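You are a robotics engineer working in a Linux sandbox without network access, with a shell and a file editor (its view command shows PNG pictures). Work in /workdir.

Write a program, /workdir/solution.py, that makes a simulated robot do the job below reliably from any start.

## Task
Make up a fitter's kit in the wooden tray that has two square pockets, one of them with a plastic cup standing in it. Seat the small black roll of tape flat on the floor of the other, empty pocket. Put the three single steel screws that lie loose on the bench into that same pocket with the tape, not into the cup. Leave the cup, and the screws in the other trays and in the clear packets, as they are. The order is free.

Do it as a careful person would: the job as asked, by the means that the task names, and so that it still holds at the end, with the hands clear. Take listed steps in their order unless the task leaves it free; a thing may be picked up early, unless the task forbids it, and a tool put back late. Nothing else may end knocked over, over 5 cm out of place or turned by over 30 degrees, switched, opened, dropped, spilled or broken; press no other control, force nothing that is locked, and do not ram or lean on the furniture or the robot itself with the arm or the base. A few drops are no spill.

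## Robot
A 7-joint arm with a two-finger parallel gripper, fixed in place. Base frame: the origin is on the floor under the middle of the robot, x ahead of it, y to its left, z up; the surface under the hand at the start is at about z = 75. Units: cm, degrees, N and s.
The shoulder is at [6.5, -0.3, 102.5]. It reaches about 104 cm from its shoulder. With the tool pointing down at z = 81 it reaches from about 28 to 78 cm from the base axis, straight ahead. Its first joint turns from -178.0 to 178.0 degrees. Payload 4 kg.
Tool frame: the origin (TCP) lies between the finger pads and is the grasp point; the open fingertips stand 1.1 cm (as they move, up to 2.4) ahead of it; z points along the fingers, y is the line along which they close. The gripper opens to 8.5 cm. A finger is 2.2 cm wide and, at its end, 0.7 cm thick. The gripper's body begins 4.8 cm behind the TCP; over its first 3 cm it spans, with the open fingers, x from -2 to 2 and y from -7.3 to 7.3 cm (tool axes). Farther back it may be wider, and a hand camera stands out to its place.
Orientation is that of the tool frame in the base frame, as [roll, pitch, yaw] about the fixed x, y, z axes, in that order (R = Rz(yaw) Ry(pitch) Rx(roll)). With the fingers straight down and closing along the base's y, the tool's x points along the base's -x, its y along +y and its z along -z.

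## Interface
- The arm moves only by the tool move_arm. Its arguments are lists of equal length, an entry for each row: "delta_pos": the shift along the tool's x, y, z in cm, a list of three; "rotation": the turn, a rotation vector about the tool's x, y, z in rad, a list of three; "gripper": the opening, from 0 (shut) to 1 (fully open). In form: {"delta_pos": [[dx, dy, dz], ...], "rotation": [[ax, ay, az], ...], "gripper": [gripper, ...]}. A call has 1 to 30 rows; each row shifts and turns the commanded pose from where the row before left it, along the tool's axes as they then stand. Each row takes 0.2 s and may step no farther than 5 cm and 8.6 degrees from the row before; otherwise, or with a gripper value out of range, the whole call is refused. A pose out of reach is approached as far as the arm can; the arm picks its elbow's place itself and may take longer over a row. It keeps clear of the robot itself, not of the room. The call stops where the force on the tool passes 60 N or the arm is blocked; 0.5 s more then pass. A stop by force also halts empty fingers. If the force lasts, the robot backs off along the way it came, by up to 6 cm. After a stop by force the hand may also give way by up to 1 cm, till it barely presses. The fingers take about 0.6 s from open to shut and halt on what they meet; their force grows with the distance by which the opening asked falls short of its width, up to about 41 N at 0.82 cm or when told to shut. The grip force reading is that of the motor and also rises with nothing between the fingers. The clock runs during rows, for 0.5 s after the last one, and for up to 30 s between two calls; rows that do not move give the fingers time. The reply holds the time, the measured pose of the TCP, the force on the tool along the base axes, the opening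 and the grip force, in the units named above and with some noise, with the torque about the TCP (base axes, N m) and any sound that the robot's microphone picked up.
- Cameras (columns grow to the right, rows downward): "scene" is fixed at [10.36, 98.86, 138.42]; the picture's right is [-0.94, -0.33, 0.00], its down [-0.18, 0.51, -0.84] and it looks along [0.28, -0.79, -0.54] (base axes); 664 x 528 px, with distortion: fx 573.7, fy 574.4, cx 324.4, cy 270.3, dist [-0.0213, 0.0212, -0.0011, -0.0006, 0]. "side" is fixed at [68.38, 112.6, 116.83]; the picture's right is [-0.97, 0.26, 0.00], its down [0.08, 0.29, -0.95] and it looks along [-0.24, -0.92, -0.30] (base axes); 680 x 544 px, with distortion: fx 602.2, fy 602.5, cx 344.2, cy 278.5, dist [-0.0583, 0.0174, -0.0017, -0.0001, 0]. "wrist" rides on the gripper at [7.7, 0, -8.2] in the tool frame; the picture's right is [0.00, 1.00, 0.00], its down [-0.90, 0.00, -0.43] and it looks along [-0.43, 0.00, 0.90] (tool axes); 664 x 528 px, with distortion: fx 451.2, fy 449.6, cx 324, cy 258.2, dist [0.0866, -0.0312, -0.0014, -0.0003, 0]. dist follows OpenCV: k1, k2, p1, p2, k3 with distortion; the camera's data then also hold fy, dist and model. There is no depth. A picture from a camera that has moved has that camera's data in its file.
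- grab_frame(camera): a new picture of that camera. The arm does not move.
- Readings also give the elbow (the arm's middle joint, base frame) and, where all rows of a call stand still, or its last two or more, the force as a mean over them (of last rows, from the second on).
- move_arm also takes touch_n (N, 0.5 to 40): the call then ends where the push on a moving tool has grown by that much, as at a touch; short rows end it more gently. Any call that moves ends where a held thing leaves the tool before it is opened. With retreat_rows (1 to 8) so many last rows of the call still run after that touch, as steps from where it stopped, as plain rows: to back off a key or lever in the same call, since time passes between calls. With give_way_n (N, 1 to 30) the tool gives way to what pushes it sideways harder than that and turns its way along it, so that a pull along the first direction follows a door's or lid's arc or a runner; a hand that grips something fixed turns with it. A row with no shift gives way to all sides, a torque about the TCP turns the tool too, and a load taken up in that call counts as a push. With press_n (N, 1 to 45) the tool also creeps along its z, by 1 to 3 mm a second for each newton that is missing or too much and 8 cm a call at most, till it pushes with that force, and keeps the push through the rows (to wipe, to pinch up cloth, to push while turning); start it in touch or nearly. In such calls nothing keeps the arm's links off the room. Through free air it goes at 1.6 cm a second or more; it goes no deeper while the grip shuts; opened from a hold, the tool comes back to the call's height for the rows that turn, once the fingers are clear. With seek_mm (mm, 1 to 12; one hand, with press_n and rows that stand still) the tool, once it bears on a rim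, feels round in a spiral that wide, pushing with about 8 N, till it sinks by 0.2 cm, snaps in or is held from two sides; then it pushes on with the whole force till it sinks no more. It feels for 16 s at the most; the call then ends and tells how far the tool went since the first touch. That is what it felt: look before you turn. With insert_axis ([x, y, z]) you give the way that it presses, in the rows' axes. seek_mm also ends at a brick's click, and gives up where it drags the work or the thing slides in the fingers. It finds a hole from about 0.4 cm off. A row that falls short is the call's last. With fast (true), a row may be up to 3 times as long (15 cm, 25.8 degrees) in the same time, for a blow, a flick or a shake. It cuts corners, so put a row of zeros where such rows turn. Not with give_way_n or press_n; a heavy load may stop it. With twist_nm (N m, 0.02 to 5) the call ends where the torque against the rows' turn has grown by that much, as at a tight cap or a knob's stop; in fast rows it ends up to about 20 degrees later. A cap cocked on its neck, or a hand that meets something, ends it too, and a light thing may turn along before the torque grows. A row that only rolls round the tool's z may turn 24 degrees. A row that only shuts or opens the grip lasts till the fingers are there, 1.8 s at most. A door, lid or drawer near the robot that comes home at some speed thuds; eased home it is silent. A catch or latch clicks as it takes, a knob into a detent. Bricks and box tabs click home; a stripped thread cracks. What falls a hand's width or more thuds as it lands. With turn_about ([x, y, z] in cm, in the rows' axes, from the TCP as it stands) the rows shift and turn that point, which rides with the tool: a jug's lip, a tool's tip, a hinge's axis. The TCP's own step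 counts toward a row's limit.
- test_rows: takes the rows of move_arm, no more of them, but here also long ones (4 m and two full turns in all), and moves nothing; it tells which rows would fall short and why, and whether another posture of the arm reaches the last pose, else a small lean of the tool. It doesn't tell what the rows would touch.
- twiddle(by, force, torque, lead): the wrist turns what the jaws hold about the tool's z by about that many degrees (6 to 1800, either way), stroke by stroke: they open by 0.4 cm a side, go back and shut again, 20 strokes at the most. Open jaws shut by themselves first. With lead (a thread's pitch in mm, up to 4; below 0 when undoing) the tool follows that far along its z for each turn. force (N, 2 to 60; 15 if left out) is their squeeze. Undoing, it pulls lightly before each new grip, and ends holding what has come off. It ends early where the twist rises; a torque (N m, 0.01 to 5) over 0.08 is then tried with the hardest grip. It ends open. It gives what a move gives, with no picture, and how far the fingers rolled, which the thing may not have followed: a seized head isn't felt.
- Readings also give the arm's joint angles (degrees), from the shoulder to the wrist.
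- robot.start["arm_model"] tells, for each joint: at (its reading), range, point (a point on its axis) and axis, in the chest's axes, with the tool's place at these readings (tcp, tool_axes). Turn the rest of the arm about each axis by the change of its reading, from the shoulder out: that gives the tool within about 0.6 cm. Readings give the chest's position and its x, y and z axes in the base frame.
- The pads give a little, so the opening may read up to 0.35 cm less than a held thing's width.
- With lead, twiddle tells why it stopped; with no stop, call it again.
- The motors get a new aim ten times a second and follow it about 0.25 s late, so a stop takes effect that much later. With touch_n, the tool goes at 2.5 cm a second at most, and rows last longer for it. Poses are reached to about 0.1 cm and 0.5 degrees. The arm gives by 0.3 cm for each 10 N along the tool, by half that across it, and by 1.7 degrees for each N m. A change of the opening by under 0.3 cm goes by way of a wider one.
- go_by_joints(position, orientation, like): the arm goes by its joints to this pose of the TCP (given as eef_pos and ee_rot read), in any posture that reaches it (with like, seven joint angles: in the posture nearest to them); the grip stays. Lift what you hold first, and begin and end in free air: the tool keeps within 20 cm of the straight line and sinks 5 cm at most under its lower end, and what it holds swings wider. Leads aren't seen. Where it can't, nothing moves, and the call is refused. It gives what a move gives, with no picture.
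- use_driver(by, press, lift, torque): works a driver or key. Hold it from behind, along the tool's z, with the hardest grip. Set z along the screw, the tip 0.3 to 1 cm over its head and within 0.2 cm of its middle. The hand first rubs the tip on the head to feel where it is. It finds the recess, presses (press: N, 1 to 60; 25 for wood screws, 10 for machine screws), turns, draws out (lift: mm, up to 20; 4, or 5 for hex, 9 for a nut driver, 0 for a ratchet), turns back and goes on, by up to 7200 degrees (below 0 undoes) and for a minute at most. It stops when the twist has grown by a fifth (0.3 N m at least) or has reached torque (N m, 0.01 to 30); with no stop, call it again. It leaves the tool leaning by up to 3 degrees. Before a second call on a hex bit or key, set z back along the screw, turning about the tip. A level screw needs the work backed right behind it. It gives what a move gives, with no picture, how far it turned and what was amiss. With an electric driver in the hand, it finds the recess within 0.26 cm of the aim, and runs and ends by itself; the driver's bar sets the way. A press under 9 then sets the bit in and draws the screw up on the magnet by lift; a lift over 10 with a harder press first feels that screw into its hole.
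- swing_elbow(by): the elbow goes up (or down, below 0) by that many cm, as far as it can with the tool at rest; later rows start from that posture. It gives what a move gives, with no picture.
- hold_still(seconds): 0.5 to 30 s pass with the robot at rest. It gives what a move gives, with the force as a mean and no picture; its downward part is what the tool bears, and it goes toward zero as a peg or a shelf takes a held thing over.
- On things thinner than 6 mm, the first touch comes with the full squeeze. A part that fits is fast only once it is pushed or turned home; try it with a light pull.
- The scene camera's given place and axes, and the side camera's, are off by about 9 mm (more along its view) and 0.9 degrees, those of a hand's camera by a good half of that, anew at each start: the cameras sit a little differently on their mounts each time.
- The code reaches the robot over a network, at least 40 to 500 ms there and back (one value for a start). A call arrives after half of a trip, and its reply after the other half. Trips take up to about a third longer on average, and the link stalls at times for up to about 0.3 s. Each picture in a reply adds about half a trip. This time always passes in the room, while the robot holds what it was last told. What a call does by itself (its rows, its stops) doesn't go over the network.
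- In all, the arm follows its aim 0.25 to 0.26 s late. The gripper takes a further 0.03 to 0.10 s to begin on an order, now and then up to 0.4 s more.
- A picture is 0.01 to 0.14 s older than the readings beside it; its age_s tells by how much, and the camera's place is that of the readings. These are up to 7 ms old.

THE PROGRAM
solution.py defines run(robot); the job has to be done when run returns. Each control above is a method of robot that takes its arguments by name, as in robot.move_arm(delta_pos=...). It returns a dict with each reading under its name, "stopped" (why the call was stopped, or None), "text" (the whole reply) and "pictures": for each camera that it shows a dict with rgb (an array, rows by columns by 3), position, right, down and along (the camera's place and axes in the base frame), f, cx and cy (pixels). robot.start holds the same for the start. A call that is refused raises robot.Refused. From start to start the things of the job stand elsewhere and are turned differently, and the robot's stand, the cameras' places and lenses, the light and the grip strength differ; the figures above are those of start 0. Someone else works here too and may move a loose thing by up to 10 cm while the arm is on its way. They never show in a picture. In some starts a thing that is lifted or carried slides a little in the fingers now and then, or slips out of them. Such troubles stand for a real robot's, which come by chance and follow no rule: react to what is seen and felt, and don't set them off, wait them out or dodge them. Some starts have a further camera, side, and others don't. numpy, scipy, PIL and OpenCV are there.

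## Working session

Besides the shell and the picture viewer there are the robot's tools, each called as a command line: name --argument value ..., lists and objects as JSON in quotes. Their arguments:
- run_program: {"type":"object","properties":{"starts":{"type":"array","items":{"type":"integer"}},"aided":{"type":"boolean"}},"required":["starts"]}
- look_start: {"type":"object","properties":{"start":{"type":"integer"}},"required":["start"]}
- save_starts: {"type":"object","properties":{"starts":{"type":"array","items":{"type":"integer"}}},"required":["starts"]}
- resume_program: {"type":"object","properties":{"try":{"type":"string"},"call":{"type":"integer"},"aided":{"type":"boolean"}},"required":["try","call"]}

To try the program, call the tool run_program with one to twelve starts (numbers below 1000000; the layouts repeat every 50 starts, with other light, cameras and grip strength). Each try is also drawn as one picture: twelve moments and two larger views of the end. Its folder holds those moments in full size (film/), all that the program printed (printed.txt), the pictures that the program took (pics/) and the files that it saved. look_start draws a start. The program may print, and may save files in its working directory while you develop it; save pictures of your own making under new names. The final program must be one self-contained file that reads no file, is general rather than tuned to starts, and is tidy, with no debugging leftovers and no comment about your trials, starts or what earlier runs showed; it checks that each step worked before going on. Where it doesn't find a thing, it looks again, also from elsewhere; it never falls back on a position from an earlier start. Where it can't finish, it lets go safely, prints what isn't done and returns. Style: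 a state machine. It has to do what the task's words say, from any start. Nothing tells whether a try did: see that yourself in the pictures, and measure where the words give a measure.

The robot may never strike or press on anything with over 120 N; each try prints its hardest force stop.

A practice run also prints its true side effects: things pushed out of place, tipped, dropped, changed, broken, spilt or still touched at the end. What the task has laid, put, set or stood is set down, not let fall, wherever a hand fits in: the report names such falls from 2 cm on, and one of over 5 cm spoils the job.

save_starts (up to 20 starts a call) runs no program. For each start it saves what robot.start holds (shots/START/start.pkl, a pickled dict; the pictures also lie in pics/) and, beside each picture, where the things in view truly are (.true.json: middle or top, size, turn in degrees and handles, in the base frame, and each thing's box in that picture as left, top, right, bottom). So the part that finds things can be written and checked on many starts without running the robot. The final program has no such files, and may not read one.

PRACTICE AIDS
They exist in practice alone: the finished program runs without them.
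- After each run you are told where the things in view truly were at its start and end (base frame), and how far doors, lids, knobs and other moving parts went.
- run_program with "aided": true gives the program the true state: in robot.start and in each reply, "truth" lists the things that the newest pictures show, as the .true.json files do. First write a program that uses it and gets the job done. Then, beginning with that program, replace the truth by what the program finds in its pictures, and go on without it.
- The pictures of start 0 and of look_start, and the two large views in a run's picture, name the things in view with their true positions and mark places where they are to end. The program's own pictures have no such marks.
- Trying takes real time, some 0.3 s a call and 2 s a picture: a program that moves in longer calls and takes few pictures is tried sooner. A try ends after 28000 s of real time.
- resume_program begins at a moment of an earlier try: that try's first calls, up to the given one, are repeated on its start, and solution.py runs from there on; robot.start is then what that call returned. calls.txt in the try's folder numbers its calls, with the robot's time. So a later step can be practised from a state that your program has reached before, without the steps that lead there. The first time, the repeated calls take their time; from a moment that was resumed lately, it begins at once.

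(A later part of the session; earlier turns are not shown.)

run_program --starts '[0,1,2,3,4,5,7,8,9,11]' --aided true

```text
start 0: the program ran to its end; ended at 160 s after 95 calls; force stops 0; side effects: none; picture: runs/011_start0/film.png
truly, at the start (base frame, cm): black insulating tape middle [24.2, 48.2, 75.9], turned 8.0 degrees; screw middle [37.6, 54.6, 75.2], turned -146.0 degrees; screw middle [33.1, 55.1, 75.2], turned -72.0 degrees; screw middle [25.8, 33.5, 75.2], turned -175.0 degrees; spare phone middle [31.4, 23.2, 75.5], turned -82.0 degrees; blanking plate middle [45.4, 27.4, 76.8], turned 180.0 degrees; blanking plate middle [51.8, 28.5, 78.2], turned -97.0 degrees; blanking plate middle [50.3, 27.7, 76.6], turned 37.0 degrees; earbud case lid middle [39.9, 13.2, 77.4], turned to -0.0 degrees (shut 0.0, open 100.0); blanking plate middle [50.6, 25.0, 76.5], turned -180.0 degrees; green bottle cap middle [49.1, 21.2, 76.2], turned -90.0 degrees; earbud case middle [39.9, 13.3, 76.0], turned -42.0 degrees; blanking plate middle [54.2, 28.9, 76.4], turned -97.0 degrees; fennel sachet middle [50.5, 21.1, 75.4], its own corners [[46.4, 24.6, 75.4], [46.4, 17.6, 75.4], [54.5, 17.6, 75.4], [54.5, 24.6, 75.4]], 100% lying open; blanking plate middle [57.6, 26.1, 77.4], turned 152.0 degrees; socket insert middle [57.1, 27.2, 76.0], turned 7.0 degrees
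truly, at the end (base frame, cm): black insulating tape middle [79.9, 12.4, 76.6], turned -84.0 degrees; divided wooden tray near part top [81.4, 12.8, 75.7], turned 11.0 degrees; screw middle [83.7, 13.2, 75.9], turned 109.0 degrees; screw middle [84.3, 13.4, 76.3], turned -79.0 degrees; screw middle [84.2, 13.4, 75.9], turned 103.0 degrees; divided wooden tray middle [85.7, 13.6, 77.9], turned 11.0 degrees; plastic cup middle [90.4, 14.5, 79.5], turned -90.0 degrees; screw tray middle [79.8, 27.7, 77.9], turned -29.0 degrees; oil bottle cap middle [62.2, 15.4, 76.6], turned 112.0 degrees; pink string middle [62.2, 19.1, 75.4]; small oil bottle middle [60.1, 14.5, 76.5], turned 112.0 degrees; blanking plate middle [100.5, 10.8, 76.1], turned 149.0 degrees; piano switch middle [71.5, 34.3, 76.4], turned -94.0 degrees; nut tray middle [85.1, 36.4, 77.9], turned -29.0 degrees; blanking plate middle [105.4, 13.7, 78.9], turned -131.0 degrees; piano switch middle [72.5, 37.8, 79.3], turned 127.0 degrees
truly, parts that move: earbud case lid turns from 0 (shut) to 100 (open) degrees: -0 at the start, -0 to -0 on the way, -0 at the end; piano switch rocker turns from 0 (shut) to 10 (open) degrees: 0 at the start, 0 to 0 on the way, 0 at the end; piano switch rocker turns from 0 (shut) to 10 (open) degrees: 0 at the start, 0 to 0 on the way, 0 at the end; piano switch rocker turns from 0 (shut) to 10 (open) degrees: -0 at the start, -0 to -0 on the way, 0 at the end
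['DROPPED black insulating tape [65.9 16.5 82.9] [64.9, 17.7, ']

start 1: the program ran to its end; ended at 122 s after 81 calls; force stops 0; side effects: none; picture: runs/011_start1/film.png
truly, at the start (base frame, cm): black insulating tape middle [39.3, 55.1, 75.9], turned 117.0 degrees; screw middle [25.4, 30.6, 75.2], turned 2.0 degrees; screw middle [28.4, 34.7, 75.2], turned -29.0 degrees; screw middle [33.1, 52.9, 75.2], turned 39.0 degrees; spare phone middle [31.4, 23.2, 75.5], turned -82.0 degrees; blanking plate middle [45.4, 27.4, 76.8], turned 180.0 degrees; earbud case lid middle [39.9, 13.2, 77.4], turned to -0.0 degrees (shut 0.0, open 100.0); blanking plate middle [51.8, 28.5, 78.2], turned -97.0 degrees; blanking plate middle [50.3, 27.7, 76.6], turned 37.0 degrees; earbud case middle [39.9, 13.3, 76.0], turned -42.0 degrees; blanking plate middle [50.6, 25.0, 76.5], turned -180.0 degrees; green bottle cap middle [49.1, 21.2, 76.2], turned -90.0 degrees; fennel sachet middle [50.5, 21.1, 75.4], its own corners [[46.4, 24.6, 75.4], [46.4, 17.6, 75.4], [54.5, 17.6, 75.4], [54.5, 24.6, 75.4]], 100% lying open; blanking plate middle [54.2, 28.9, 76.4], turned -97.0 degrees
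truly, at the end (base frame, cm): black insulating tape middle [80.1, 12.5, 76.6], turned 79.0 degrees; divided wooden tray near part top [81.5, 12.8, 75.7], turned 11.0 degrees; screw middle [84.4, 13.4, 75.9], turned -79.0 degrees; screw middle [83.7, 13.3, 75.9], turned -88.0 degrees; screw middle [83.8, 13.4, 76.3], turned -78.0 degrees; divided wooden tray middle [85.8, 13.6, 77.9], turned 11.0 degrees; plastic cup middle [90.4, 14.5, 79.5], turned -90.0 degrees; screw tray middle [79.8, 27.7, 77.9], turned -29.0 degrees; oil bottle cap middle [62.4, 15.5, 76.6], turned 111.0 degrees; clear wrapper middle [66.0, 24.4, 75.6], its own corners [[62.2, 24.5, 75.6], [66.6, 20.7, 76.4], [69.8, 24.1, 75.3], [65.3, 28.0, 76.2]], 100% lying open; blanking plate middle [98.3, 17.4, 76.5], turned 32.0 degrees; pink string middle [62.2, 19.1, 75.4]; small oil bottle middle [60.3, 14.6, 76.5], turned 111.0 degrees; blanking plate middle [100.5, 10.8, 76.1], turned 149.0 degrees; blanking plate middle [100.4, 15.3, 75.5], turned 8.0 degrees; blanking plate middle [102.4, 13.2, 76.5], turned -32.0 degrees
truly, parts that move: earbud case lid turns from 0 (shut) to 100 (open) degrees: -0 at the start, -0 to -0 on the way, -0 at the end; piano switch rocker turns from 0 (shut) to 10 (open) degrees: 0 at the start, 0 to 0 on the way, 0 at the end; piano switch rocker turns from 0 (shut) to 10 (open) degrees: 0 at the start, 0 to 0 on the way, 0 at the end; piano switch rocker turns from 0 (shut) to 10 (open) degrees: -0 at the start, -0 to -0 on the way, 0 at the end
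[]

start 2: the program ran to its end; ended at 175 s after 121 calls; force stops 0; side effects: none; picture: runs/011_start2/film.png
truly, at the start (base frame, cm): black insulating tape middle [41.1, 60.2, 75.9], turned -136.0 degrees; screw middle [40.7, 66.5, 75.2], turned 170.0 degrees; screw middle [42.7, 78.2, 75.2], turned 117.0 degrees; screw middle [43.2, 53.7, 75.2], turned 90.0 degrees; spare phone middle [36.4, 28.2, 75.5], turned -82.0 degrees; blanking plate middle [50.4, 32.4, 76.8], turned 180.0 degrees; earbud case lid middle [44.9, 18.2, 77.4], turned to -0.0 degrees (shut 0.0, open 100.0); earbud case middle [44.9, 18.4, 76.0], turned -42.0 degrees; blanking plate middle [55.3, 32.7, 76.6], turned 37.0 degrees; blanking plate middle [56.8, 33.5, 78.2], turned -97.0 degrees; blanking plate middle [55.6, 30.0, 76.5], turned -180.0 degrees; green bottle cap middle [54.1, 26.2, 76.2], turned -90.0 degrees; fennel sachet middle [55.5, 26.1, 75.4], its own corners [[51.4, 29.6, 75.4], [51.4, 22.6, 75.4], [59.5, 22.6, 75.4], [59.5, 29.6, 75.4]], 100% lying open
truly, at the end (base frame, cm): black insulating tape middle [84.9, 17.2, 76.6], turned 179.0 degrees; divided wooden tray near part top [86.4, 17.5, 75.7], turned 11.0 degrees; screw middle [88.8, 18.0, 75.9], turned 103.0 degrees; screw middle [88.0, 17.4, 75.9], turned 109.0 degrees; screw middle [89.4, 18.1, 75.9], turned 98.0 degrees; divided wooden tray middle [90.7, 18.4, 77.9], turned 11.0 degrees; plastic cup middle [95.3, 19.4, 79.5], turned -90.0 degrees; screw tray middle [84.8, 32.7, 77.9], turned -29.0 degrees; oil bottle cap middle [67.4, 20.5, 76.6], turned 111.0 degrees; clear wrapper middle [70.9, 29.4, 75.6], its own corners [[67.2, 29.5, 75.6], [71.6, 25.7, 76.4],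 [74.8, 29.1, 75.3], [70.3, 33.1, 76.2]], 100% lying open; pink string middle [67.2, 24.1, 75.4]; small oil bottle middle [65.3, 19.7, 76.5], turned 111.0 degrees; blanking plate middle [105.5, 15.8, 76.1], turned 149.0 degrees; blanking plate middle [105.4, 20.3, 75.5], turned 8.0 degrees; piano switch middle [76.5, 39.3, 76.4], turned -94.0 degrees; blanking plate middle [107.8, 15.1, 75.5], turned 4.0 degrees
truly, parts that move: earbud case lid turns from 0 (shut) to 100 (open) degrees: -0 at the start, -0 to -0 on the way, -0 at the end; piano switch rocker turns from 0 (shut) to 10 (open) degrees: 0 at the start, 0 to 0 on the way, 0 at the end; piano switch rocker turns from 0 (shut) to 10 (open) degrees: 0 at the start, 0 to 0 on the way, 0 at the end; piano switch rocker turns from 0 (shut) to 10 (open) degrees: 0 at the start, 0 to 0 on the way, 0 at the end; piano switch rocker turns from 0 (shut) to 10 (open) degrees: 0 at the start, 0 to 0 on the way, 0 at the end
['DRAG 75.00893280136707', 'DRAG 86.38362113271242', 'DRAG 81.64441193370186', 'DRAG 73.38426261808455']

start 3: the program ran to its end; ended at 164 s after 111 calls; force stops 0; side effects: none; picture: runs/011_start3/film.png
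truly, at the start (base frame, cm): black insulating tape middle [34.3, 43.2, 75.9], turned -146.0 degrees; screw middle [45.6, 40.8, 75.2], turned 89.0 degrees; screw middle [37.8, 73.6, 75.2], turned 58.0 degrees; screw middle [48.7, 65.4, 75.2], turned -92.0 degrees; spare phone middle [36.4, 28.2, 75.5], turned -82.0 degrees; earbud case lid middle [44.9, 18.2, 77.4], turned to -0.0 degrees (shut 0.0, open 100.0); earbud case middle [44.9, 18.3, 76.0], turned -42.0 degrees; blanking plate middle [50.4, 32.4, 76.8], turned 180.0 degrees; green bottle cap middle [54.1, 26.2, 76.2], turned -90.0 degrees; blanking plate middle [55.6, 30.0, 76.5], turned -180.0 degrees; blanking plate middle [56.8, 33.5, 78.2], turned -97.0 degrees
truly, at the end (base frame, cm): black insulating tape middle [85.2, 17.6, 76.6], turned 161.0 degrees; divided wooden tray near part top [86.3, 17.8, 75.7], turned 11.0 degrees; screw middle [89.1, 18.3, 75.9], turned 100.0 degrees; screw middle [88.5, 18.2, 75.9], turned 104.0 degrees; screw middle [89.8, 18.4, 75.9], turned -80.0 degrees; divided wooden tray middle [90.6, 18.6, 77.9], turned 11.0 degrees; plastic cup middle [95.3, 19.6, 79.5], turned -90.0 degrees; screw tray middle [84.8, 32.7, 77.9], turned -29.0 degrees; oil bottle cap middle [67.4, 20.5, 76.6], turned 111.0 degrees; clear wrapper middle [71.0, 29.4, 75.6], its own corners [[67.2, 29.5, 75.6], [71.6, 25.7, 76.4], [74.8, 29.1, 75.3], [70.3, 33.0, 76.2]], 100% lying open; blanking plate middle [103.3, 22.4, 76.5], turned 32.0 degrees; pink string middle [67.2, 24.1, 75.4]; small oil bottle middle [65.3, 19.6, 76.5], turned 111.0 degrees; blanking plate middle [105.5, 15.8, 76.1], turned 149.0 degrees; blanking plate middle [105.4, 20.3, 75.5], turned 8.0 degrees; piano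 switch middle [76.5, 39.3, 76.4], turned -94.0 degrees
truly, parts that move: earbud case lid turns from 0 (shut) to 100 (open) degrees: -0 at the start, -0 to -0 on the way, -0 at the end; piano switch rocker turns from 0 (shut) to 10 (open) degrees: 0 at the start, 0 to 0 on the way, 0 at the end; piano switch rocker turns from 0 (shut) to 10 (open) degrees: 0 at the start, 0 to 0 on the way, 0 at the end; piano switch rocker turns from 0 (shut) to 10 (open) degrees: 0 at the start, 0 to 0 on the way, 0 at the end; piano switch rocker turns from 0 (shut) to 10 (open) degrees: 0 at the start, 0 to 0 on the way, 0 at the end
['DRAG 78.10537753573695', 'DRAG 80.17605627617262', 'DRAG 71.6550765821934']

start 4: the program ran to its end; ended at 127 s after 81 calls; force stops 0; side effects: none; picture: runs/011_start4/film.png
truly, at the start (base frame, cm): black insulating tape middle [30.2, 47.3, 75.9], turned -148.0 degrees; screw middle [44.6, 47.0, 75.2], turned -26.0 degrees; screw middle [37.0, 31.0, 75.2], turned -102.0 degrees; screw middle [28.4, 33.2, 75.2], turned -98.0 degrees; jute sacking middle [52.4, -9.4, 76.0], its own corners [[32.2, 13.5, 75.3], [41.9, -39.6, 75.2], [74.9, -33.6, 75.4], [64.6, 17.3, 75.4]], 70% lying open; black phone middle [49.9, 10.1, 75.9], turned -71.0 degrees; earbud case lid middle [39.9, 13.2, 77.4], turned to -0.0 degrees (shut 0.0, open 100.0); earbud case middle [39.9, 13.3, 76.0], turned -42.0 degrees
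truly, at the end (base frame, cm): black insulating tape middle [79.8, 12.6, 76.6], turned 155.0 degrees; divided wooden tray near part top [81.4, 12.8, 75.7], turned 11.0 degrees; screw middle [84.0, 13.3, 76.4], turned -79.0 degrees; screw middle [84.0, 13.5, 75.9], turned -76.0 degrees; screw middle [84.5, 13.4, 75.9], turned -69.0 degrees; divided wooden tray middle [85.7, 13.6, 77.9], turned 11.0 degrees; plastic cup middle [90.4, 14.5, 79.5], turned -90.0 degrees; screw tray middle [79.8, 27.7, 77.9], turned -29.0 degrees; oil bottle cap middle [62.4, 15.5, 76.6], turned 111.0 degrees; clear wrapper middle [66.0, 24.4, 75.6], its own corners [[62.2, 24.5, 75.6], [66.6, 20.7, 76.4], [69.8, 24.1, 75.3], [65.3, 28.0, 76.2]], 100% lying open; pink string middle [62.2, 19.1, 75.4]; blanking plate middle [98.3, 17.4, 76.5], turned 32.0 degrees; small oil bottle middle [60.3, 14.6, 76.5], turned 111.0 degrees; blanking plate middle [100.5, 10.8, 76.1], turned 149.0 degrees; blanking plate middle [100.4, 15.3, 75.5], turned 8.0 degrees; blanking plate middle [102.4, 13.2, 76.5], turned -32.0 degrees
truly, parts that move: earbud case lid turns from 0 (shut) to 100 (open) degrees: -0 at the start, -0 to -0 on the way, -0 at the end; piano switch rocker turns from 0 (shut) to 10 (open) degrees: 0 at the start, 0 to 0 on the way, 0 at the end; piano switch rocker turns from 0 (shut) to 10 (open) degrees: 0 at the start, 0 to 0 on the way, 0 at the end; piano switch rocker turns from 0 (shut) to 10 (open) degrees: 0 at the start, 0 to 0 on the way, 0 at the end
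[]

start 5: the program ran to its end; ended at 161 s after 101 calls; force stops 0; side effects: none; picture: runs/011_start5/film.png
truly, at the start (base frame, cm): black insulating tape middle [30.1, 56.3, 75.9], turned -156.0 degrees; screw middle [49.9, 61.5, 75.2], turned 126.0 degrees; screw middle [33.5, 70.2, 75.2], turned 48.0 degrees; screw middle [38.9, 43.2, 75.2], turned 157.0 degrees; spare phone middle [36.4, 23.2, 75.5], turned -82.0 degrees; blanking plate middle [50.4, 27.4, 76.8], turned 180.0 degrees
truly, at the end (base frame, cm): black insulating tape middle [85.1, 12.7, 76.6], turned 149.0 degrees; divided wooden tray near part top [86.3, 12.9, 75.7], turned 10.0 degrees; screw middle [89.2, 13.4, 76.3], turned 126.0 degrees; screw middle [89.1, 13.4, 75.9], turned -79.0 degrees; screw middle [89.5, 13.5, 75.9], turned 99.0 degrees; divided wooden tray middle [90.6, 13.7, 77.9], turned 10.0 degrees; plastic cup middle [95.3, 14.5, 79.5], turned -91.0 degrees; screw tray middle [84.8, 27.7, 77.9], turned -29.0 degrees; oil bottle cap middle [67.4, 15.5, 76.6], turned 111.0 degrees; clear wrapper middle [71.0, 24.4, 75.6], its own corners [[67.2, 24.5, 75.6], [71.6, 20.7, 76.4], [74.8, 24.1, 75.3], [70.3, 28.0, 76.2]], 100% lying open; blanking plate middle [103.3, 17.4, 76.5], turned 32.0 degrees; pink string middle [67.2, 19.1, 75.4]; small oil bottle middle [65.3, 14.6, 76.5], turned 111.0 degrees; blanking plate middle [105.5, 10.8, 76.1], turned 149.0 degrees; blanking plate middle [105.4, 15.3, 75.5], turned 8.0 degrees; piano switch middle [76.5, 34.3, 76.4], turned -94.0 degrees
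truly, parts that move: earbud case lid turns from 0 (shut) to 100 (open) degrees: -0 at the start, -0 to -0 on the way, -0 at the end; piano switch rocker turns from 0 (shut) to 10 (open) degrees: -0 at the start, -0 to -0 on the way, 0 at the end; piano switch rocker turns from 0 (shut) to 10 (open) degrees: 0 at the start, 0 to 0 on the way, 0 at the end; piano switch rocker turns from 0 (shut) to 10 (open) degrees: 0 at the start, 0 to 0 on the way, 0 at the end; piano switch rocker turns from 0 (shut) to 10 (open) degrees: 0 at the start, 0 to 0 on the way, 0 at the end
['DRAG 75.39423054849755', 'DRAG 75.56096876033287']

start 7: the program ran to its end; ended at 119 s after 81 calls; force stops 0; side effects: none; picture: runs/011_start7/film.png
truly, at the start (base frame, cm): black insulating tape middle [30.7, 40.0, 75.9], turned -6.0 degrees; divided wooden tray near part top [81.5, 12.7, 75.7], turned 11.0 degrees; screw middle [44.5, 33.4, 75.2], turned 21.0 degrees; screw middle [38.5, 50.5, 75.2], turned 115.0 degrees; screw middle [39.6, 55.9, 75.2], turned 83.0 degrees; blanking plate middle [45.4, 27.4, 76.8], turned 180.0 degrees; earbud case lid middle [39.9, 13.2, 77.4], turned to -0.0 degrees (shut 0.0, open 100.0); blanking plate middle [51.8, 28.5, 78.2], turned -97.0 degrees; green bottle cap middle [49.1, 21.2, 76.2], turned -90.0 degrees; blanking plate middle [50.6, 25.0, 76.5], turned -180.0 degrees; blanking plate middle [50.3, 27.7, 76.6], turned 37.0 degrees; spare phone middle [31.4, 23.2, 75.5], turned -82.0 degrees; earbud case middle [39.9, 13.3, 76.0], turned -42.0 degrees; fennel sachet middle [50.5, 21.1, 75.4], its own corners [[46.4, 24.6, 75.4], [46.4, 17.6, 75.4], [54.5, 17.6, 75.4], [54.5, 24.6, 75.4]], 100% lying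 open; blanking plate middle [54.2, 28.9, 76.4], turned -97.0 degrees; blanking plate middle [57.6, 26.1, 77.4], turned 152.0 degrees
truly, at the end (base frame, cm): black insulating tape middle [80.1, 12.4, 76.6], turned -54.0 degrees; divided wooden tray near part top [81.4, 12.6, 75.7], turned 11.0 degrees; screw middle [84.5, 13.4, 75.9], turned -71.0 degrees; screw middle [84.0, 13.1, 75.9], turned 101.0 degrees; screw middle [83.1, 12.5, 75.9], turned 111.0 degrees; divided wooden tray middle [85.6, 13.4, 77.9], turned 11.0 degrees; plastic cup middle [90.3, 14.4, 79.5], turned -90.0 degrees; screw tray middle [79.8, 27.7, 77.9], turned -29.0 degrees; oil bottle cap middle [62.4, 15.5, 76.6], turned 111.0 degrees; clear wrapper middle [66.0, 24.4, 75.6], its own corners [[62.2, 24.5, 75.6], [66.6, 20.7, 76.4], [69.8, 24.1, 75.3], [65.3, 28.0, 76.2]], 100% lying open; pink string middle [62.2, 19.1, 75.4]; blanking plate middle [98.3, 17.4, 76.5], turned 32.0 degrees; small oil bottle middle [60.3, 14.6, 76.5], turned 111.0 degrees; blanking plate middle [100.5, 10.8, 76.1], turned 149.0 degrees; blanking plate middle [100.4, 15.3, 75.5], turned 8.0 degrees; piano switch rocker middle [72.5, 34.2, 76.6], turned to -0.0 degrees (shut 0.0, open 10.0)
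truly, parts that move: earbud case lid turns from 0 (shut) to 100 (open) degrees: -0 at the start, -0 to -0 on the way, -0 at the end; piano switch rocker turns from 0 (shut) to 10 (open) degrees: 0 at the start, 0 to 0 on the way, -0 at the end; piano switch rocker turns from 0 (shut) to 10 (open) degrees: 0 at the start, 0 to 0 on the way, 0 at the end; piano switch rocker turns from 0 (shut) to 10 (open) degrees: 0 at the start, 0 to 0 on the way, 0 at the end
[]

start 8: the program ran to its end; ended at 138 s after 91 calls; force stops 0; side effects: none; picture: runs/011_start8/film.png
truly, at the start (base frame, cm): black insulating tape middle [41.7, 61.6, 75.9], turned 139.0 degrees; screw middle [43.3, 50.8, 75.2], turned 100.0 degrees; screw middle [32.4, 70.1, 75.2], turned -72.0 degrees; screw middle [28.3, 61.7, 75.2], turned -13.0 degrees; black phone middle [49.9, 15.1, 75.9], turned -71.0 degrees; earbud case lid middle [39.9, 18.2, 77.4], turned to -0.0 degrees (shut 0.0, open 100.0); small oil bottle middle [60.3, 19.6, 76.5], turned 111.0 degrees; green bottle cap middle [49.1, 26.2, 76.2], turned -90.0 degrees; earbud case middle [39.9, 18.3, 76.0], turned -42.0 degrees; fennel sachet middle [50.5, 26.1, 75.4], its own corners [[46.4, 29.6, 75.4], [46.4, 22.6, 75.4], [54.5, 22.6, 75.4], [54.5, 29.6, 75.4]], 100% lying open; oil bottle cap middle [62.4, 20.5, 76.6], turned 111.0 degrees; blanking plate middle [50.6, 30.0, 76.5], turned -180.0 degrees; blanking plate middle [51.8, 33.5, 78.2], turned -97.0 degrees; blanking plate middle [57.6, 31.1, 77.4], turned 152.0 degrees; blanking plate middle [50.3, 32.7, 76.6], turned 37.0 degrees; blanking plate middle [45.4, 32.4, 76.8], turned 180.0 degrees
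truly, at the end (base frame, cm): black insulating tape middle [80.0, 17.4, 76.6], turned 89.0 degrees; divided wooden tray near part top [81.5, 17.7, 75.7], turned 11.0 degrees; screw middle [84.8, 18.3, 75.9], turned 101.0 degrees; screw middle [84.2, 18.3, 75.9], turned -71.0 degrees; screw middle [83.7, 18.2, 75.9], turned -79.0 degrees; divided wooden tray middle [85.8, 18.5, 77.9], turned 11.0 degrees; plastic cup middle [90.4, 19.5, 79.5], turned -90.0 degrees; screw tray middle [79.8, 32.7, 77.9], turned -29.0 degrees; oil bottle cap middle [62.4, 20.5, 76.6], turned 111.0 degrees; clear wrapper middle [66.0, 29.4, 75.6], its own corners [[62.2, 29.5, 75.6], [66.6, 25.7, 76.4], [69.8, 29.1, 75.3], [65.3, 33.0, 76.2]], 100% lying open; pink string middle [62.2, 24.1, 75.4]; small oil bottle middle [60.3, 19.6, 76.5], turned 111.0 degrees; blanking plate middle [100.5, 15.8, 76.1], turned 149.0 degrees; piano switch middle [71.5, 39.3, 76.4], turned -94.0 degrees; blanking plate middle [102.8, 15.1, 75.5], turned 4.0 degrees; nut tray middle [85.1, 41.4, 77.9], turned -29.0 degrees
truly, parts that move: earbud case lid turns from 0 (shut) to 100 (open) degrees: -0 at the start, -0 to -0 on the way, -0 at the end; piano switch rocker turns from 0 (shut) to 10 (open) degrees: 0 at the start, 0 to 0 on the way, 0 at the end; piano switch rocker turns from 0 (shut) to 10 (open) degrees: 0 at the start, 0 to 0 on the way, 0 at the end; piano switch rocker turns from 0 (shut) to 10 (open) degrees: 0 at the start, 0 to 0 on the way, 0 at the end; piano switch rocker turns from 0 (shut) to 10 (open) degrees: 0 at the start, 0 to 0 on the way, 0 at the end
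['DRAG 74.9064082705879']

start 9: the program ran to its end; ended at 114 s after 81 calls; force stops 0; side effects: none; picture: runs/011_start9/film.png
truly, at the start (base frame, cm): black insulating tape middle [36.6, 50.3, 75.9], turned -141.0 degrees; screw middle [40.4, 59.7, 75.2], turned -18.0 degrees; screw middle [36.9, 56.3, 75.2], turned 99.0 degrees; screw middle [23.2, 32.4, 75.2], turned -57.0 degrees; spare phone middle [31.4, 23.2, 75.5], turned -82.0 degrees; blanking plate middle [45.4, 27.4, 76.8], turned 180.0 degrees; blanking plate middle [51.8, 28.5, 78.2], turned -97.0 degrees; blanking plate middle [50.3, 27.7, 76.6], turned 37.0 degrees; blanking plate middle [50.6, 25.0, 76.5], turned -180.0 degrees; earbud case lid middle [39.9, 13.2, 77.4], turned to -0.0 degrees (shut 0.0, open 100.0); green bottle cap middle [49.1, 21.2, 76.2], turned -90.0 degrees; blanking plate middle [54.2, 28.9, 76.4], turned -97.0 degrees; earbud case middle [39.9, 13.3, 76.0], turned -42.0 degrees; fennel sachet middle [50.5, 21.1, 75.4], its own corners [[46.4, 24.6, 75.4], [46.4, 17.6, 75.4], [54.5, 17.6, 75.4], [54.5, 24.6, 75.4]], 100% lying open; blanking plate middle [57.6, 26.1, 77.4], turned 152.0 degrees; socket insert middle [57.1, 27.2, 76.0], turned 7.0 degrees
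truly, at the end (base frame, cm): black insulating tape middle [80.0, 12.6, 76.6], turned 172.0 degrees; divided wooden tray near part top [81.5, 12.7, 75.7], turned 11.0 degrees; screw middle [83.7, 13.3, 75.9], turned -73.0 degrees; screw middle [84.3, 13.3, 75.9], turned 108.0 degrees; screw middle [84.7, 13.4, 75.9], turned -74.0 degrees; divided wooden tray middle [85.7, 13.6, 77.9], turned 11.0 degrees; plastic cup middle [90.4, 14.5, 79.5], turned -90.0 degrees; screw tray middle [79.8, 27.7, 77.9], turned -29.0 degrees; oil bottle cap middle [62.4, 15.5, 76.6], turned 111.0 degrees; clear wrapper middle [66.0, 24.4, 75.6], its own corners [[62.2, 24.5, 75.6], [66.6, 20.7, 76.4], [69.8, 24.1, 75.3], [65.3, 28.0, 76.2]], 100% lying open; pink string middle [62.2, 19.1, 75.4]; blanking plate middle [98.3, 17.4, 76.5], turned 32.0 degrees; small oil bottle middle [60.3, 14.6, 76.5], turned 111.0 degrees; blanking plate middle [100.5, 10.8, 76.1], turned 149.0 degrees; blanking plate middle [100.4, 15.3, 75.5], turned 8.0 degrees; blanking plate middle [102.4, 13.2, 76.5], turned -32.0 degrees
truly, parts that move: earbud case lid turns from 0 (shut) to 100 (open) degrees: -0 at the start, -0 to -0 on the way, -0 at the end; piano switch rocker turns from 0 (shut) to 10 (open) degrees: 0 at the start, 0 to 0 on the way, 0 at the end; piano switch rocker turns from 0 (shut) to 10 (open) degrees: 0 at the start, 0 to 0 on the way, 0 at the end; piano switch rocker turns from 0 (shut) to 10 (open) degrees: -0 at the start, -0 to -0 on the way, 0 at the end
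[]

start 11: the program ran to its end; ended at 205 s after 121 calls; force stops 0; side effects: none; picture: runs/011_start11/film.png
truly, at the start (base frame, cm): black insulating tape middle [29.2, 27.3, 75.9], turned 103.0 degrees; screw middle [45.0, 54.4, 75.2], turned -47.0 degrees; screw middle [45.9, 67.3, 75.2], turned -145.0 degrees; screw middle [26.1, 33.2, 75.2], turned 63.0 degrees; spare phone middle [31.4, 18.2, 75.5], turned -82.0 degrees
truly, at the end (base frame, cm): black insulating tape middle [80.1, 7.5, 76.6], turned 145.0 degrees; divided wooden tray near part top [81.4, 7.8, 75.7], turned 11.0 degrees; screw middle [84.2, 8.3, 75.9], turned -83.0 degrees; screw middle [83.5, 8.1, 75.9], turned 103.0 degrees; screw middle [84.7, 8.4, 75.9], turned 98.0 degrees; divided wooden tray middle [85.7, 8.6, 77.9], turned 11.0 degrees; plastic cup middle [90.3, 9.5, 79.5], turned -90.0 degrees; screw tray middle [79.8, 22.7, 77.9], turned -29.0 degrees; oil bottle cap middle [62.4, 10.5, 76.6], turned 111.0 degrees; clear wrapper middle [66.0, 19.4, 75.6], its own corners [[62.2, 19.5, 75.6], [66.6, 15.7, 76.4], [69.8, 19.1, 75.3], [65.3, 23.0, 76.2]], 100% lying open; pink string middle [62.2, 14.1, 75.4]; blanking plate middle [98.3, 12.4, 76.5], turned 32.0 degrees; small oil bottle middle [60.3, 9.6, 76.5], turned 111.0 degrees; blanking plate middle [100.5, 5.8, 76.1], turned 149.0 degrees; blanking plate middle [100.4, 10.3, 75.5], turned 8.0 degrees; blanking plate middle [102.4, 8.2, 76.5], turned -32.0 degrees
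truly, parts that move: piano switch rocker turns from 0 (shut) to 10 (open) degrees: 0 at the start, 0 to 0 on the way, 0 at the end; piano switch rocker turns from 0 (shut) to 10 (open) degrees: 0 at the start, 0 to 0 on the way, 0 at the end; earbud case lid turns from 0 (shut) to 100 (open) degrees: -0 at the start, -0 to -0 on the way, -0 at the end; piano switch rocker turns from 0 (shut) to 10 (open) degrees: -0 at the start, -0 to -0 on the way, 0 at the end
['DRAG 78.23873720862319', 'DRAG 77.08884484800639', 'DRAG 75.10026631111236', 'DRAG 73.179027050105']
```

```bash
cd /workdir && ls -la . dev runs | head -120 && cat dev/aided.py
```

```text
.:
total 40
drwxr-xr-x  7 agent agent 4096 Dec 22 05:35 .
drwxr-xr-x 22 root  root  4096 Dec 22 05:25 ..
drwxr-xr-x  2 agent agent 4096 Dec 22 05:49 dev
drwxr-xr-x  2 agent agent 4096 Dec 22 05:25 pics
drwxr-xr-x 24 agent agent 4096 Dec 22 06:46 runs
drwxr-xr-x 22 agent agent 4096 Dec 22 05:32 shots
-rw-r--r--  1 agent agent 9987 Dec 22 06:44 solution.py
drwxr-xr-x  3 agent agent 4096 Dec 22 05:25 start0

dev:
total 32
drwxr-xr-x 2 agent agent 4096 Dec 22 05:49 .
drwxr-xr-x 7 agent agent 4096 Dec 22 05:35 ..
-rw-r--r-- 1 agent agent 9987 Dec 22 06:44 aided.py
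-rw-r--r-- 1 agent agent 2139 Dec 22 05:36 base.py
-rw-r--r-- 1 agent agent 3220 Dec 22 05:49 lib.py
-rw-r--r-- 1 agent agent  596 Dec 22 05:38 mont.py

runs:
total 96
drwxr-xr-x 24 agent agent 4096 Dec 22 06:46 .
drwxr-xr-x  7 agent agent 4096 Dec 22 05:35 ..
drwxr-xr-x  3 agent agent 4096 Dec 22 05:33 002_start14
drwxr-xr-x  4 agent agent 4096 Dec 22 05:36 003_start0
drwxr-xr-x  4 agent agent 4096 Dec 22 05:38 004_start0
drwxr-xr-x  4 agent agent 4096 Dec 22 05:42 005_start0
drwxr-xr-x  4 agent agent 4096 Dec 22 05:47 006_start2
drwxr-xr-x  4 agent agent 4096 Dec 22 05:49 006_start3
drwxr-xr-x  4 agent agent 4096 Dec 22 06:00 007_start10
drwxr-xr-x  4 agent agent 4096 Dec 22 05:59 007_start12
drwxr-xr-x  4 agent agent 4096 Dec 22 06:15 008_start15
drwxr-xr-x  4 agent agent 4096 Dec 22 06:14 008_start6
drwxr-xr-x  4 agent agent 4096 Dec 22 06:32 009_start6
drwxr-xr-x  4 agent agent 4096 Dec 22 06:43 010_start6
drwxr-xr-x  4 agent agent 4096 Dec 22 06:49 011_start0
drwxr-xr-x  4 agent agent 4096 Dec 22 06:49 011_start1
drwxr-xr-x  4 agent agent 4096 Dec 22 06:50 011_start11
drwxr-xr-x  4 agent agent 4096 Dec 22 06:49 011_start2
drwxr-xr-x  4 agent agent 4096 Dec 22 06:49 011_start3
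drwxr-xr-x  4 agent agent 4096 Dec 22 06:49 011_start4
drwxr-xr-x  4 agent agent 4096 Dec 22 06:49 011_start5
drwxr-xr-x  4 agent agent 4096 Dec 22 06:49 011_start7
drwxr-xr-x  4 agent agent 4096 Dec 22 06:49 011_start8
drwxr-xr-x  4 agent agent 4096 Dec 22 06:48 011_start9
import time, pickle
import numpy as np, cv2
from scipy.spatial.transform import Rotation as Rot, Slerp

AXIS = np.array([6.0, 0.0]); SHOULDER_Z = 102.5; HAND = 30.95; BENCH = 75.0
UP = np.array([0, 0, 1.0])
def wrap(a, span=360.0): return (a + span / 2) % span - span / 2
def unit(d): return np.array([np.cos(np.radians(d)), np.sin(np.radians(d)), 0.0])
def bearing(p): return np.degrees(np.arctan2(p[1] - AXIS[1], p[0] - AXIS[0]))
def radius(p): return np.hypot(p[0] - AXIS[0], p[1] - AXIS[1])
def polar(r, b, z): return np.array([*AXIS, z]) + r * unit(b)
def tip(w): return np.sqrt(5.75**2 - (w / 2 - 0.55)**2) - 3.3
def lean(heading, tilt, yaw=None):
    down = Rot.from_euler('xyz', [180, 0, heading if yaw is None else yaw], degrees=True)
    return Rot.from_rotvec(np.radians(tilt) * unit(heading - 90)) * down
def stretch(p, R):
    w = p - HAND * R.apply(UP)
    return np.hypot(radius(w) - 0.5, w[2] - SHOULDER_Z)
def least_tilt(tip_p, heading, yaw=None, lo=0, w=1.0, far=72.3):
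    for t in np.arange(lo, 50, 1.0):
        R = lean(heading, t, yaw)
        if stretch(tip_p - tip(w) * R.apply(UP), R) <= far: return t
    return None

class Arm:
    def __init__(s, robot):
        s.r = robot; s.grip = 8.5; s.take(robot.start)
    def take(s, r):
        s.last = r; s.p = np.array(r['eef_pos'], float); s.R = Rot.from_euler('xyz', r['ee_rot'], degrees=True)
    def tip(s): return s.p + s.R.apply(UP) * tip(s.last['opening'])
    def go(s, way, grip=None, step=4.5, turn=8.0, still=0, note='', **kw):
        if grip is not None: s.grip = grip
        dp, dr = [], []
        p, R = s.p, s.R
        for q, Q in way:
            rv = (R.inv() * Q).as_rotvec()
            n = max(1, int(np.ceil(max(np.linalg.norm(q - p) / step, np.degrees(np.linalg.norm(rv)) / turn))))
            for i in range(n):
                dp.append(R.inv().apply((q - p) / n).tolist()); dr.append((rv / n).tolist())
                R = R * Rot.from_rotvec(rv / n)
            p = q
        dp += [[0, 0, 0]] * still; dr += [[0, 0, 0]] * still
        for i in range(0, len(dp), 30):
            s.take(s.r.move_arm(delta_pos=dp[i:i+30], rotation=dr[i:i+30], gripper=[s.grip / 8.5] * len(dp[i:i+30]), **kw))
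            if s.last['stopped']: break
        extra = [l for l in s.last['text'].split('\n') if l.split(':')[0] not in ('t','eef_pos','ee_rot','contact_force','moment','opening','finger_force','joint angles','elbow','chest position','chest axes','mean force',"joints allow a turn about the tool's z of",'truth')]
        print(note, 't', s.last['t'], 'tip', s.tip().round(2), 'err', (s.p - p).round(2), 'rot', np.degrees((s.R.inv() * R).magnitude()).round(1), 'F', s.last['contact_force'], 'open', s.last['opening'], s.last['finger_force'], 'j', np.round(s.last['joint angles']).astype(int), [e[:150] for e in extra])
        return s.last
    def arc(s, q, Q):
        n = max(1, int(abs(bearing(q) - bearing(s.p)) / 10))
        sl = Slerp([0, 1], Rot.concatenate([s.R, Q])); way = []
        for u in np.linspace(0, 1, n + 1)[1:]:
            mix = lambda a, b: a + (b - a) * u
            way.append((polar(mix(radius(s.p), radius(q)), mix(bearing(s.p), bearing(q)), mix(s.p[2], q[2])), sl(u)))
        return way

import sys, io, contextlib
def run(robot):
    buf = io.StringIO(); log = []
    try:
        with contextlib.redirect_stdout(buf): job(robot, log)
    finally:
        open('trace.txt', 'w').write(buf.getvalue()); pickle.dump(log, open('log.pkl', 'wb'))
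        print([l[:60] for l in buf.getvalue().split('\n') if l[:4].isupper() and l[:4].isalpha()])

def job(robot, log):
    a = Arm(robot)
    def shot(note):
        r = robot.grab_frame(camera='wrist')
        log.append(dict(note=note, pic=r['pictures']['wrist'], truth=r['truth'], p=a.p, R=a.R.as_matrix(), opening=a.last['opening']))
        print('  shot', note, [(t['name'][:5], t['centre'], t['yaw'], t['tilt']) for t in r['truth'] if t['name'] in ('screw', 'black insulating tape', 'divided wooden tray')])
        return r['truth']
    def at(t, R, w): return (t - tip(w) * R.apply(UP), R)
    def reach(t, h, w=1.8, lo=0): return least_tilt(t, h, lo=lo, w=w, far=71.4)
    known = {}
    first = True
    for r, b, z, t in ((66, 62, 108, 30), (42, 62, 112, 25), (48, 36, 112, 25), (66, 10, 110, 36)):
        p, R = polar(r, b, z), lean(b, t)
        if first:
            a.take(robot.go_by_joints(position=p.tolist(), orientation=R.as_euler('xyz', degrees=True).tolist(), like=[b, 15, 0, 85, 0, 55, 0])); first = False
        else: a.go(a.arc(p, R), note='survey')
        for x in shot('survey'):
            if x['name'] in ('screw', 'black insulating tape', 'divided wooden tray near part'):
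                q = np.array(x.get('centre', x.get('top')))
                known = {k: v for k, v in known.items() if k[0] != x['name'] or np.linalg.norm(q - k[1]) > 1}
                known[(x['name'], tuple(q))] = x
    pk = [x for x in known.values() if 'near' in x['name']][0]
    c = np.array(pk['top']); hd = pk['yaw']; u = unit(hd); v = unit(hd + 90)
    for off, z, t, sp in ((-9, 96, 45, 0), (-2, 96, 25, -60), (1, 92, 30, 0)):
        a.go([(np.array([*(c + u * off)[:2], z]), lean(hd, t, hd + sp))], note='tray'); shot('tray')
    tape_tilt = reach(c - u * 0.8 + UP * 7, hd, 4.8, 6); screw_tilt = reach(c + u * 2.9 + UP * 6.5, hd, 1.8, 6)
    print('pocket', c, hd, tape_tilt, screw_tilt)
    todo = [x for x in known.values() if 'tape' in x['name']] + sorted([x for x in known.values() if x['name'] == 'screw'], key=lambda x: radius(x['centre']))
    k = 0
    def nearest(tr, name, p):
        l = [x for x in tr if x['name'] == name and (np.linalg.norm(np.array(x['centre'])[:2] - c[:2]) > 6 or x['centre'][2] > 80)]
        return min(l, key=lambda x: np.linalg.norm(np.array(x['centre']) - p)) if l else None
    for x in todo:
        name = x['name']; is_tape = name != 'screw'
        for attempt in range(7):
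            p = np.array(x['centre']); b = bearing(p)
            if p[2] < 74: print('LOST'); break
            g = np.array([*p[:2], 87.0]) - unit(b) * 2
            R = lean(b, reach(g, b, 8.5, 20 if radius(p) > 42 else 8))
            if a.tip()[2] < 84: a.go([(a.p + UP * 7 - unit(bearing(a.p)) * 2, a.R)])
            a.go(a.arc(*at(g, R, 8.5)), grip=8.5, note='look')
            x = nearest(shot('look ' + name), name, p) or x
            if np.linalg.norm(np.array(x['centre']) - p) > 0.5: print('MOVED at look', p, x['centre'])
            p = np.array(x['centre']); b = bearing(p); foot = x['foot_top_z'][0] if is_tape else p[2] - 0.2
            if is_tape:
                h = b if radius(p) > 40 else b - 80
                R = lean(h, max(tape_tilt, reach(p + UP * 3, h, 4.8))); w = 6.8; g = np.array([*(p + unit(h) * 0.5)[:2], foot + 1.1]); wf = 4.8
            elif radius(p) > 71.5:
                print('DRAG', radius(p))
                g = np.array([*p[:2], foot]) + unit(b) * 2.6; R = lean(b, reach(g + UP * 3, b)); g = g + 1.1 * R.apply([1, 0, 0])
                a.go([at(g + UP * 3, R, 0.3)], grip=0.3, note='dhover'); shot('dhover')
                a.go([at(g + UP * 0.8, R, 0.3)]); a.go([at(g - UP * 0.5, R, 0.3)], step=0.2, touch_n=2.5, note='ddown')
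                d = min(8, radius(p) - 69.5) + 2
                a.go([(a.p + UP * 0.1, a.R), (a.p + UP * 0.1 - unit(b) * d, a.R)], step=0.6, note='drag')
                a.go([(a.p + UP * 3 + unit(b), a.R)]); x = dict(x, centre=(p - unit(b) * (d - 2)).tolist())
                x = nearest(shot('dragged'), name, np.array(x['centre'])) or x; continue
            else:
                R = lean(b, 0, b + wrap(x['yaw'] + 90 - b, 180)); w = wf = 2.9; g = np.array([*p[:2], foot])
            a.go([at(g + UP * 3.5, R, wf)], grip=w, note='hover')
            x2 = nearest(shot('hover ' + name), name, p)
            if x2 is None or np.linalg.norm(np.array(x2['centre']) - p) > 0.3:
                print('MOVED at hover', p, x2 and x2['centre']); x = x2 or x; continue
            if is_tape:
                a.go([at(g, R, wf)], step=0.5, touch_n=3, note='down')
            else:
                a.go([at(g + UP * 0.8, R, w)], note='near')
                a.go([at(g - UP * 0.6, R, w)], step=0.2, touch_n=2.5, note='down')
            a.go([(a.p, a.R)], grip=4.2 if is_tape else 1.6, still=2, note='shut')
            r = a.go([(a.p + UP * 2.5, a.R)], step=1.5, note='lift')
            x = nearest(shot('held ' + name), name, p) or x
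            if x['centre'][2] < p[2] + 1.5: print('MISSED', name, p, x['centre']); continue
            R = lean(hd, tape_tilt if is_tape else screw_tilt); w = a.last['opening']; sn = np.sin(np.radians(screw_tilt))
            goal = c + (u * -0.8 + UP * 1.0 if is_tape else u * (2.9 - 0.2 * k) + UP * (0.2 + 1.1 * sn))
            over = np.array([*goal[:2], 82.8])
            gate = np.array([*(c - u * 13)[:2], 82.8])
            r = a.go([(a.p + (82.8 - a.tip()[2]) * UP - unit(b) * max(0, radius(a.p) - 68), a.R)], note='up')
            if not r['stopped']: r = a.go(a.arc(*at(gate, R, w)) + [at(over, R, w)], note='carry')
            x = nearest(shot('over ' + name), name, a.p) or x
            if r['stopped'] or x['centre'][2] < 80:
                robot.hold_still(seconds=1); x = nearest(shot('drop ' + name), name, a.p) or x; print('DROPPED', name, a.tip().round(1), x['centre'])
                if np.linalg.norm(np.array(x['centre'])[:2] - p[:2]) < 0.01: break
                continue
            r = a.go([at(goal, R, w)], step=0.5, touch_n=2.5, note='lower')
            print('  rel', [(t['centre'], t['tilt']) for t in r['truth'] if t['name'] == name and np.linalg.norm(np.array(t['centre']) - a.tip()) < 3])
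            a.go([(a.p + UP * 0.1, a.R)], grip=5.3 if is_tape else 2.3, still=2, note='open')
            a.go([at(over, R, w)], step=2, note='out')
            a.go([(np.array([*(c - u * 2)[:2], 89.0]), lean(hd, 30))], grip=8.5, note='check')
            shot('check ' + name)
            k += not is_tape
            break
```

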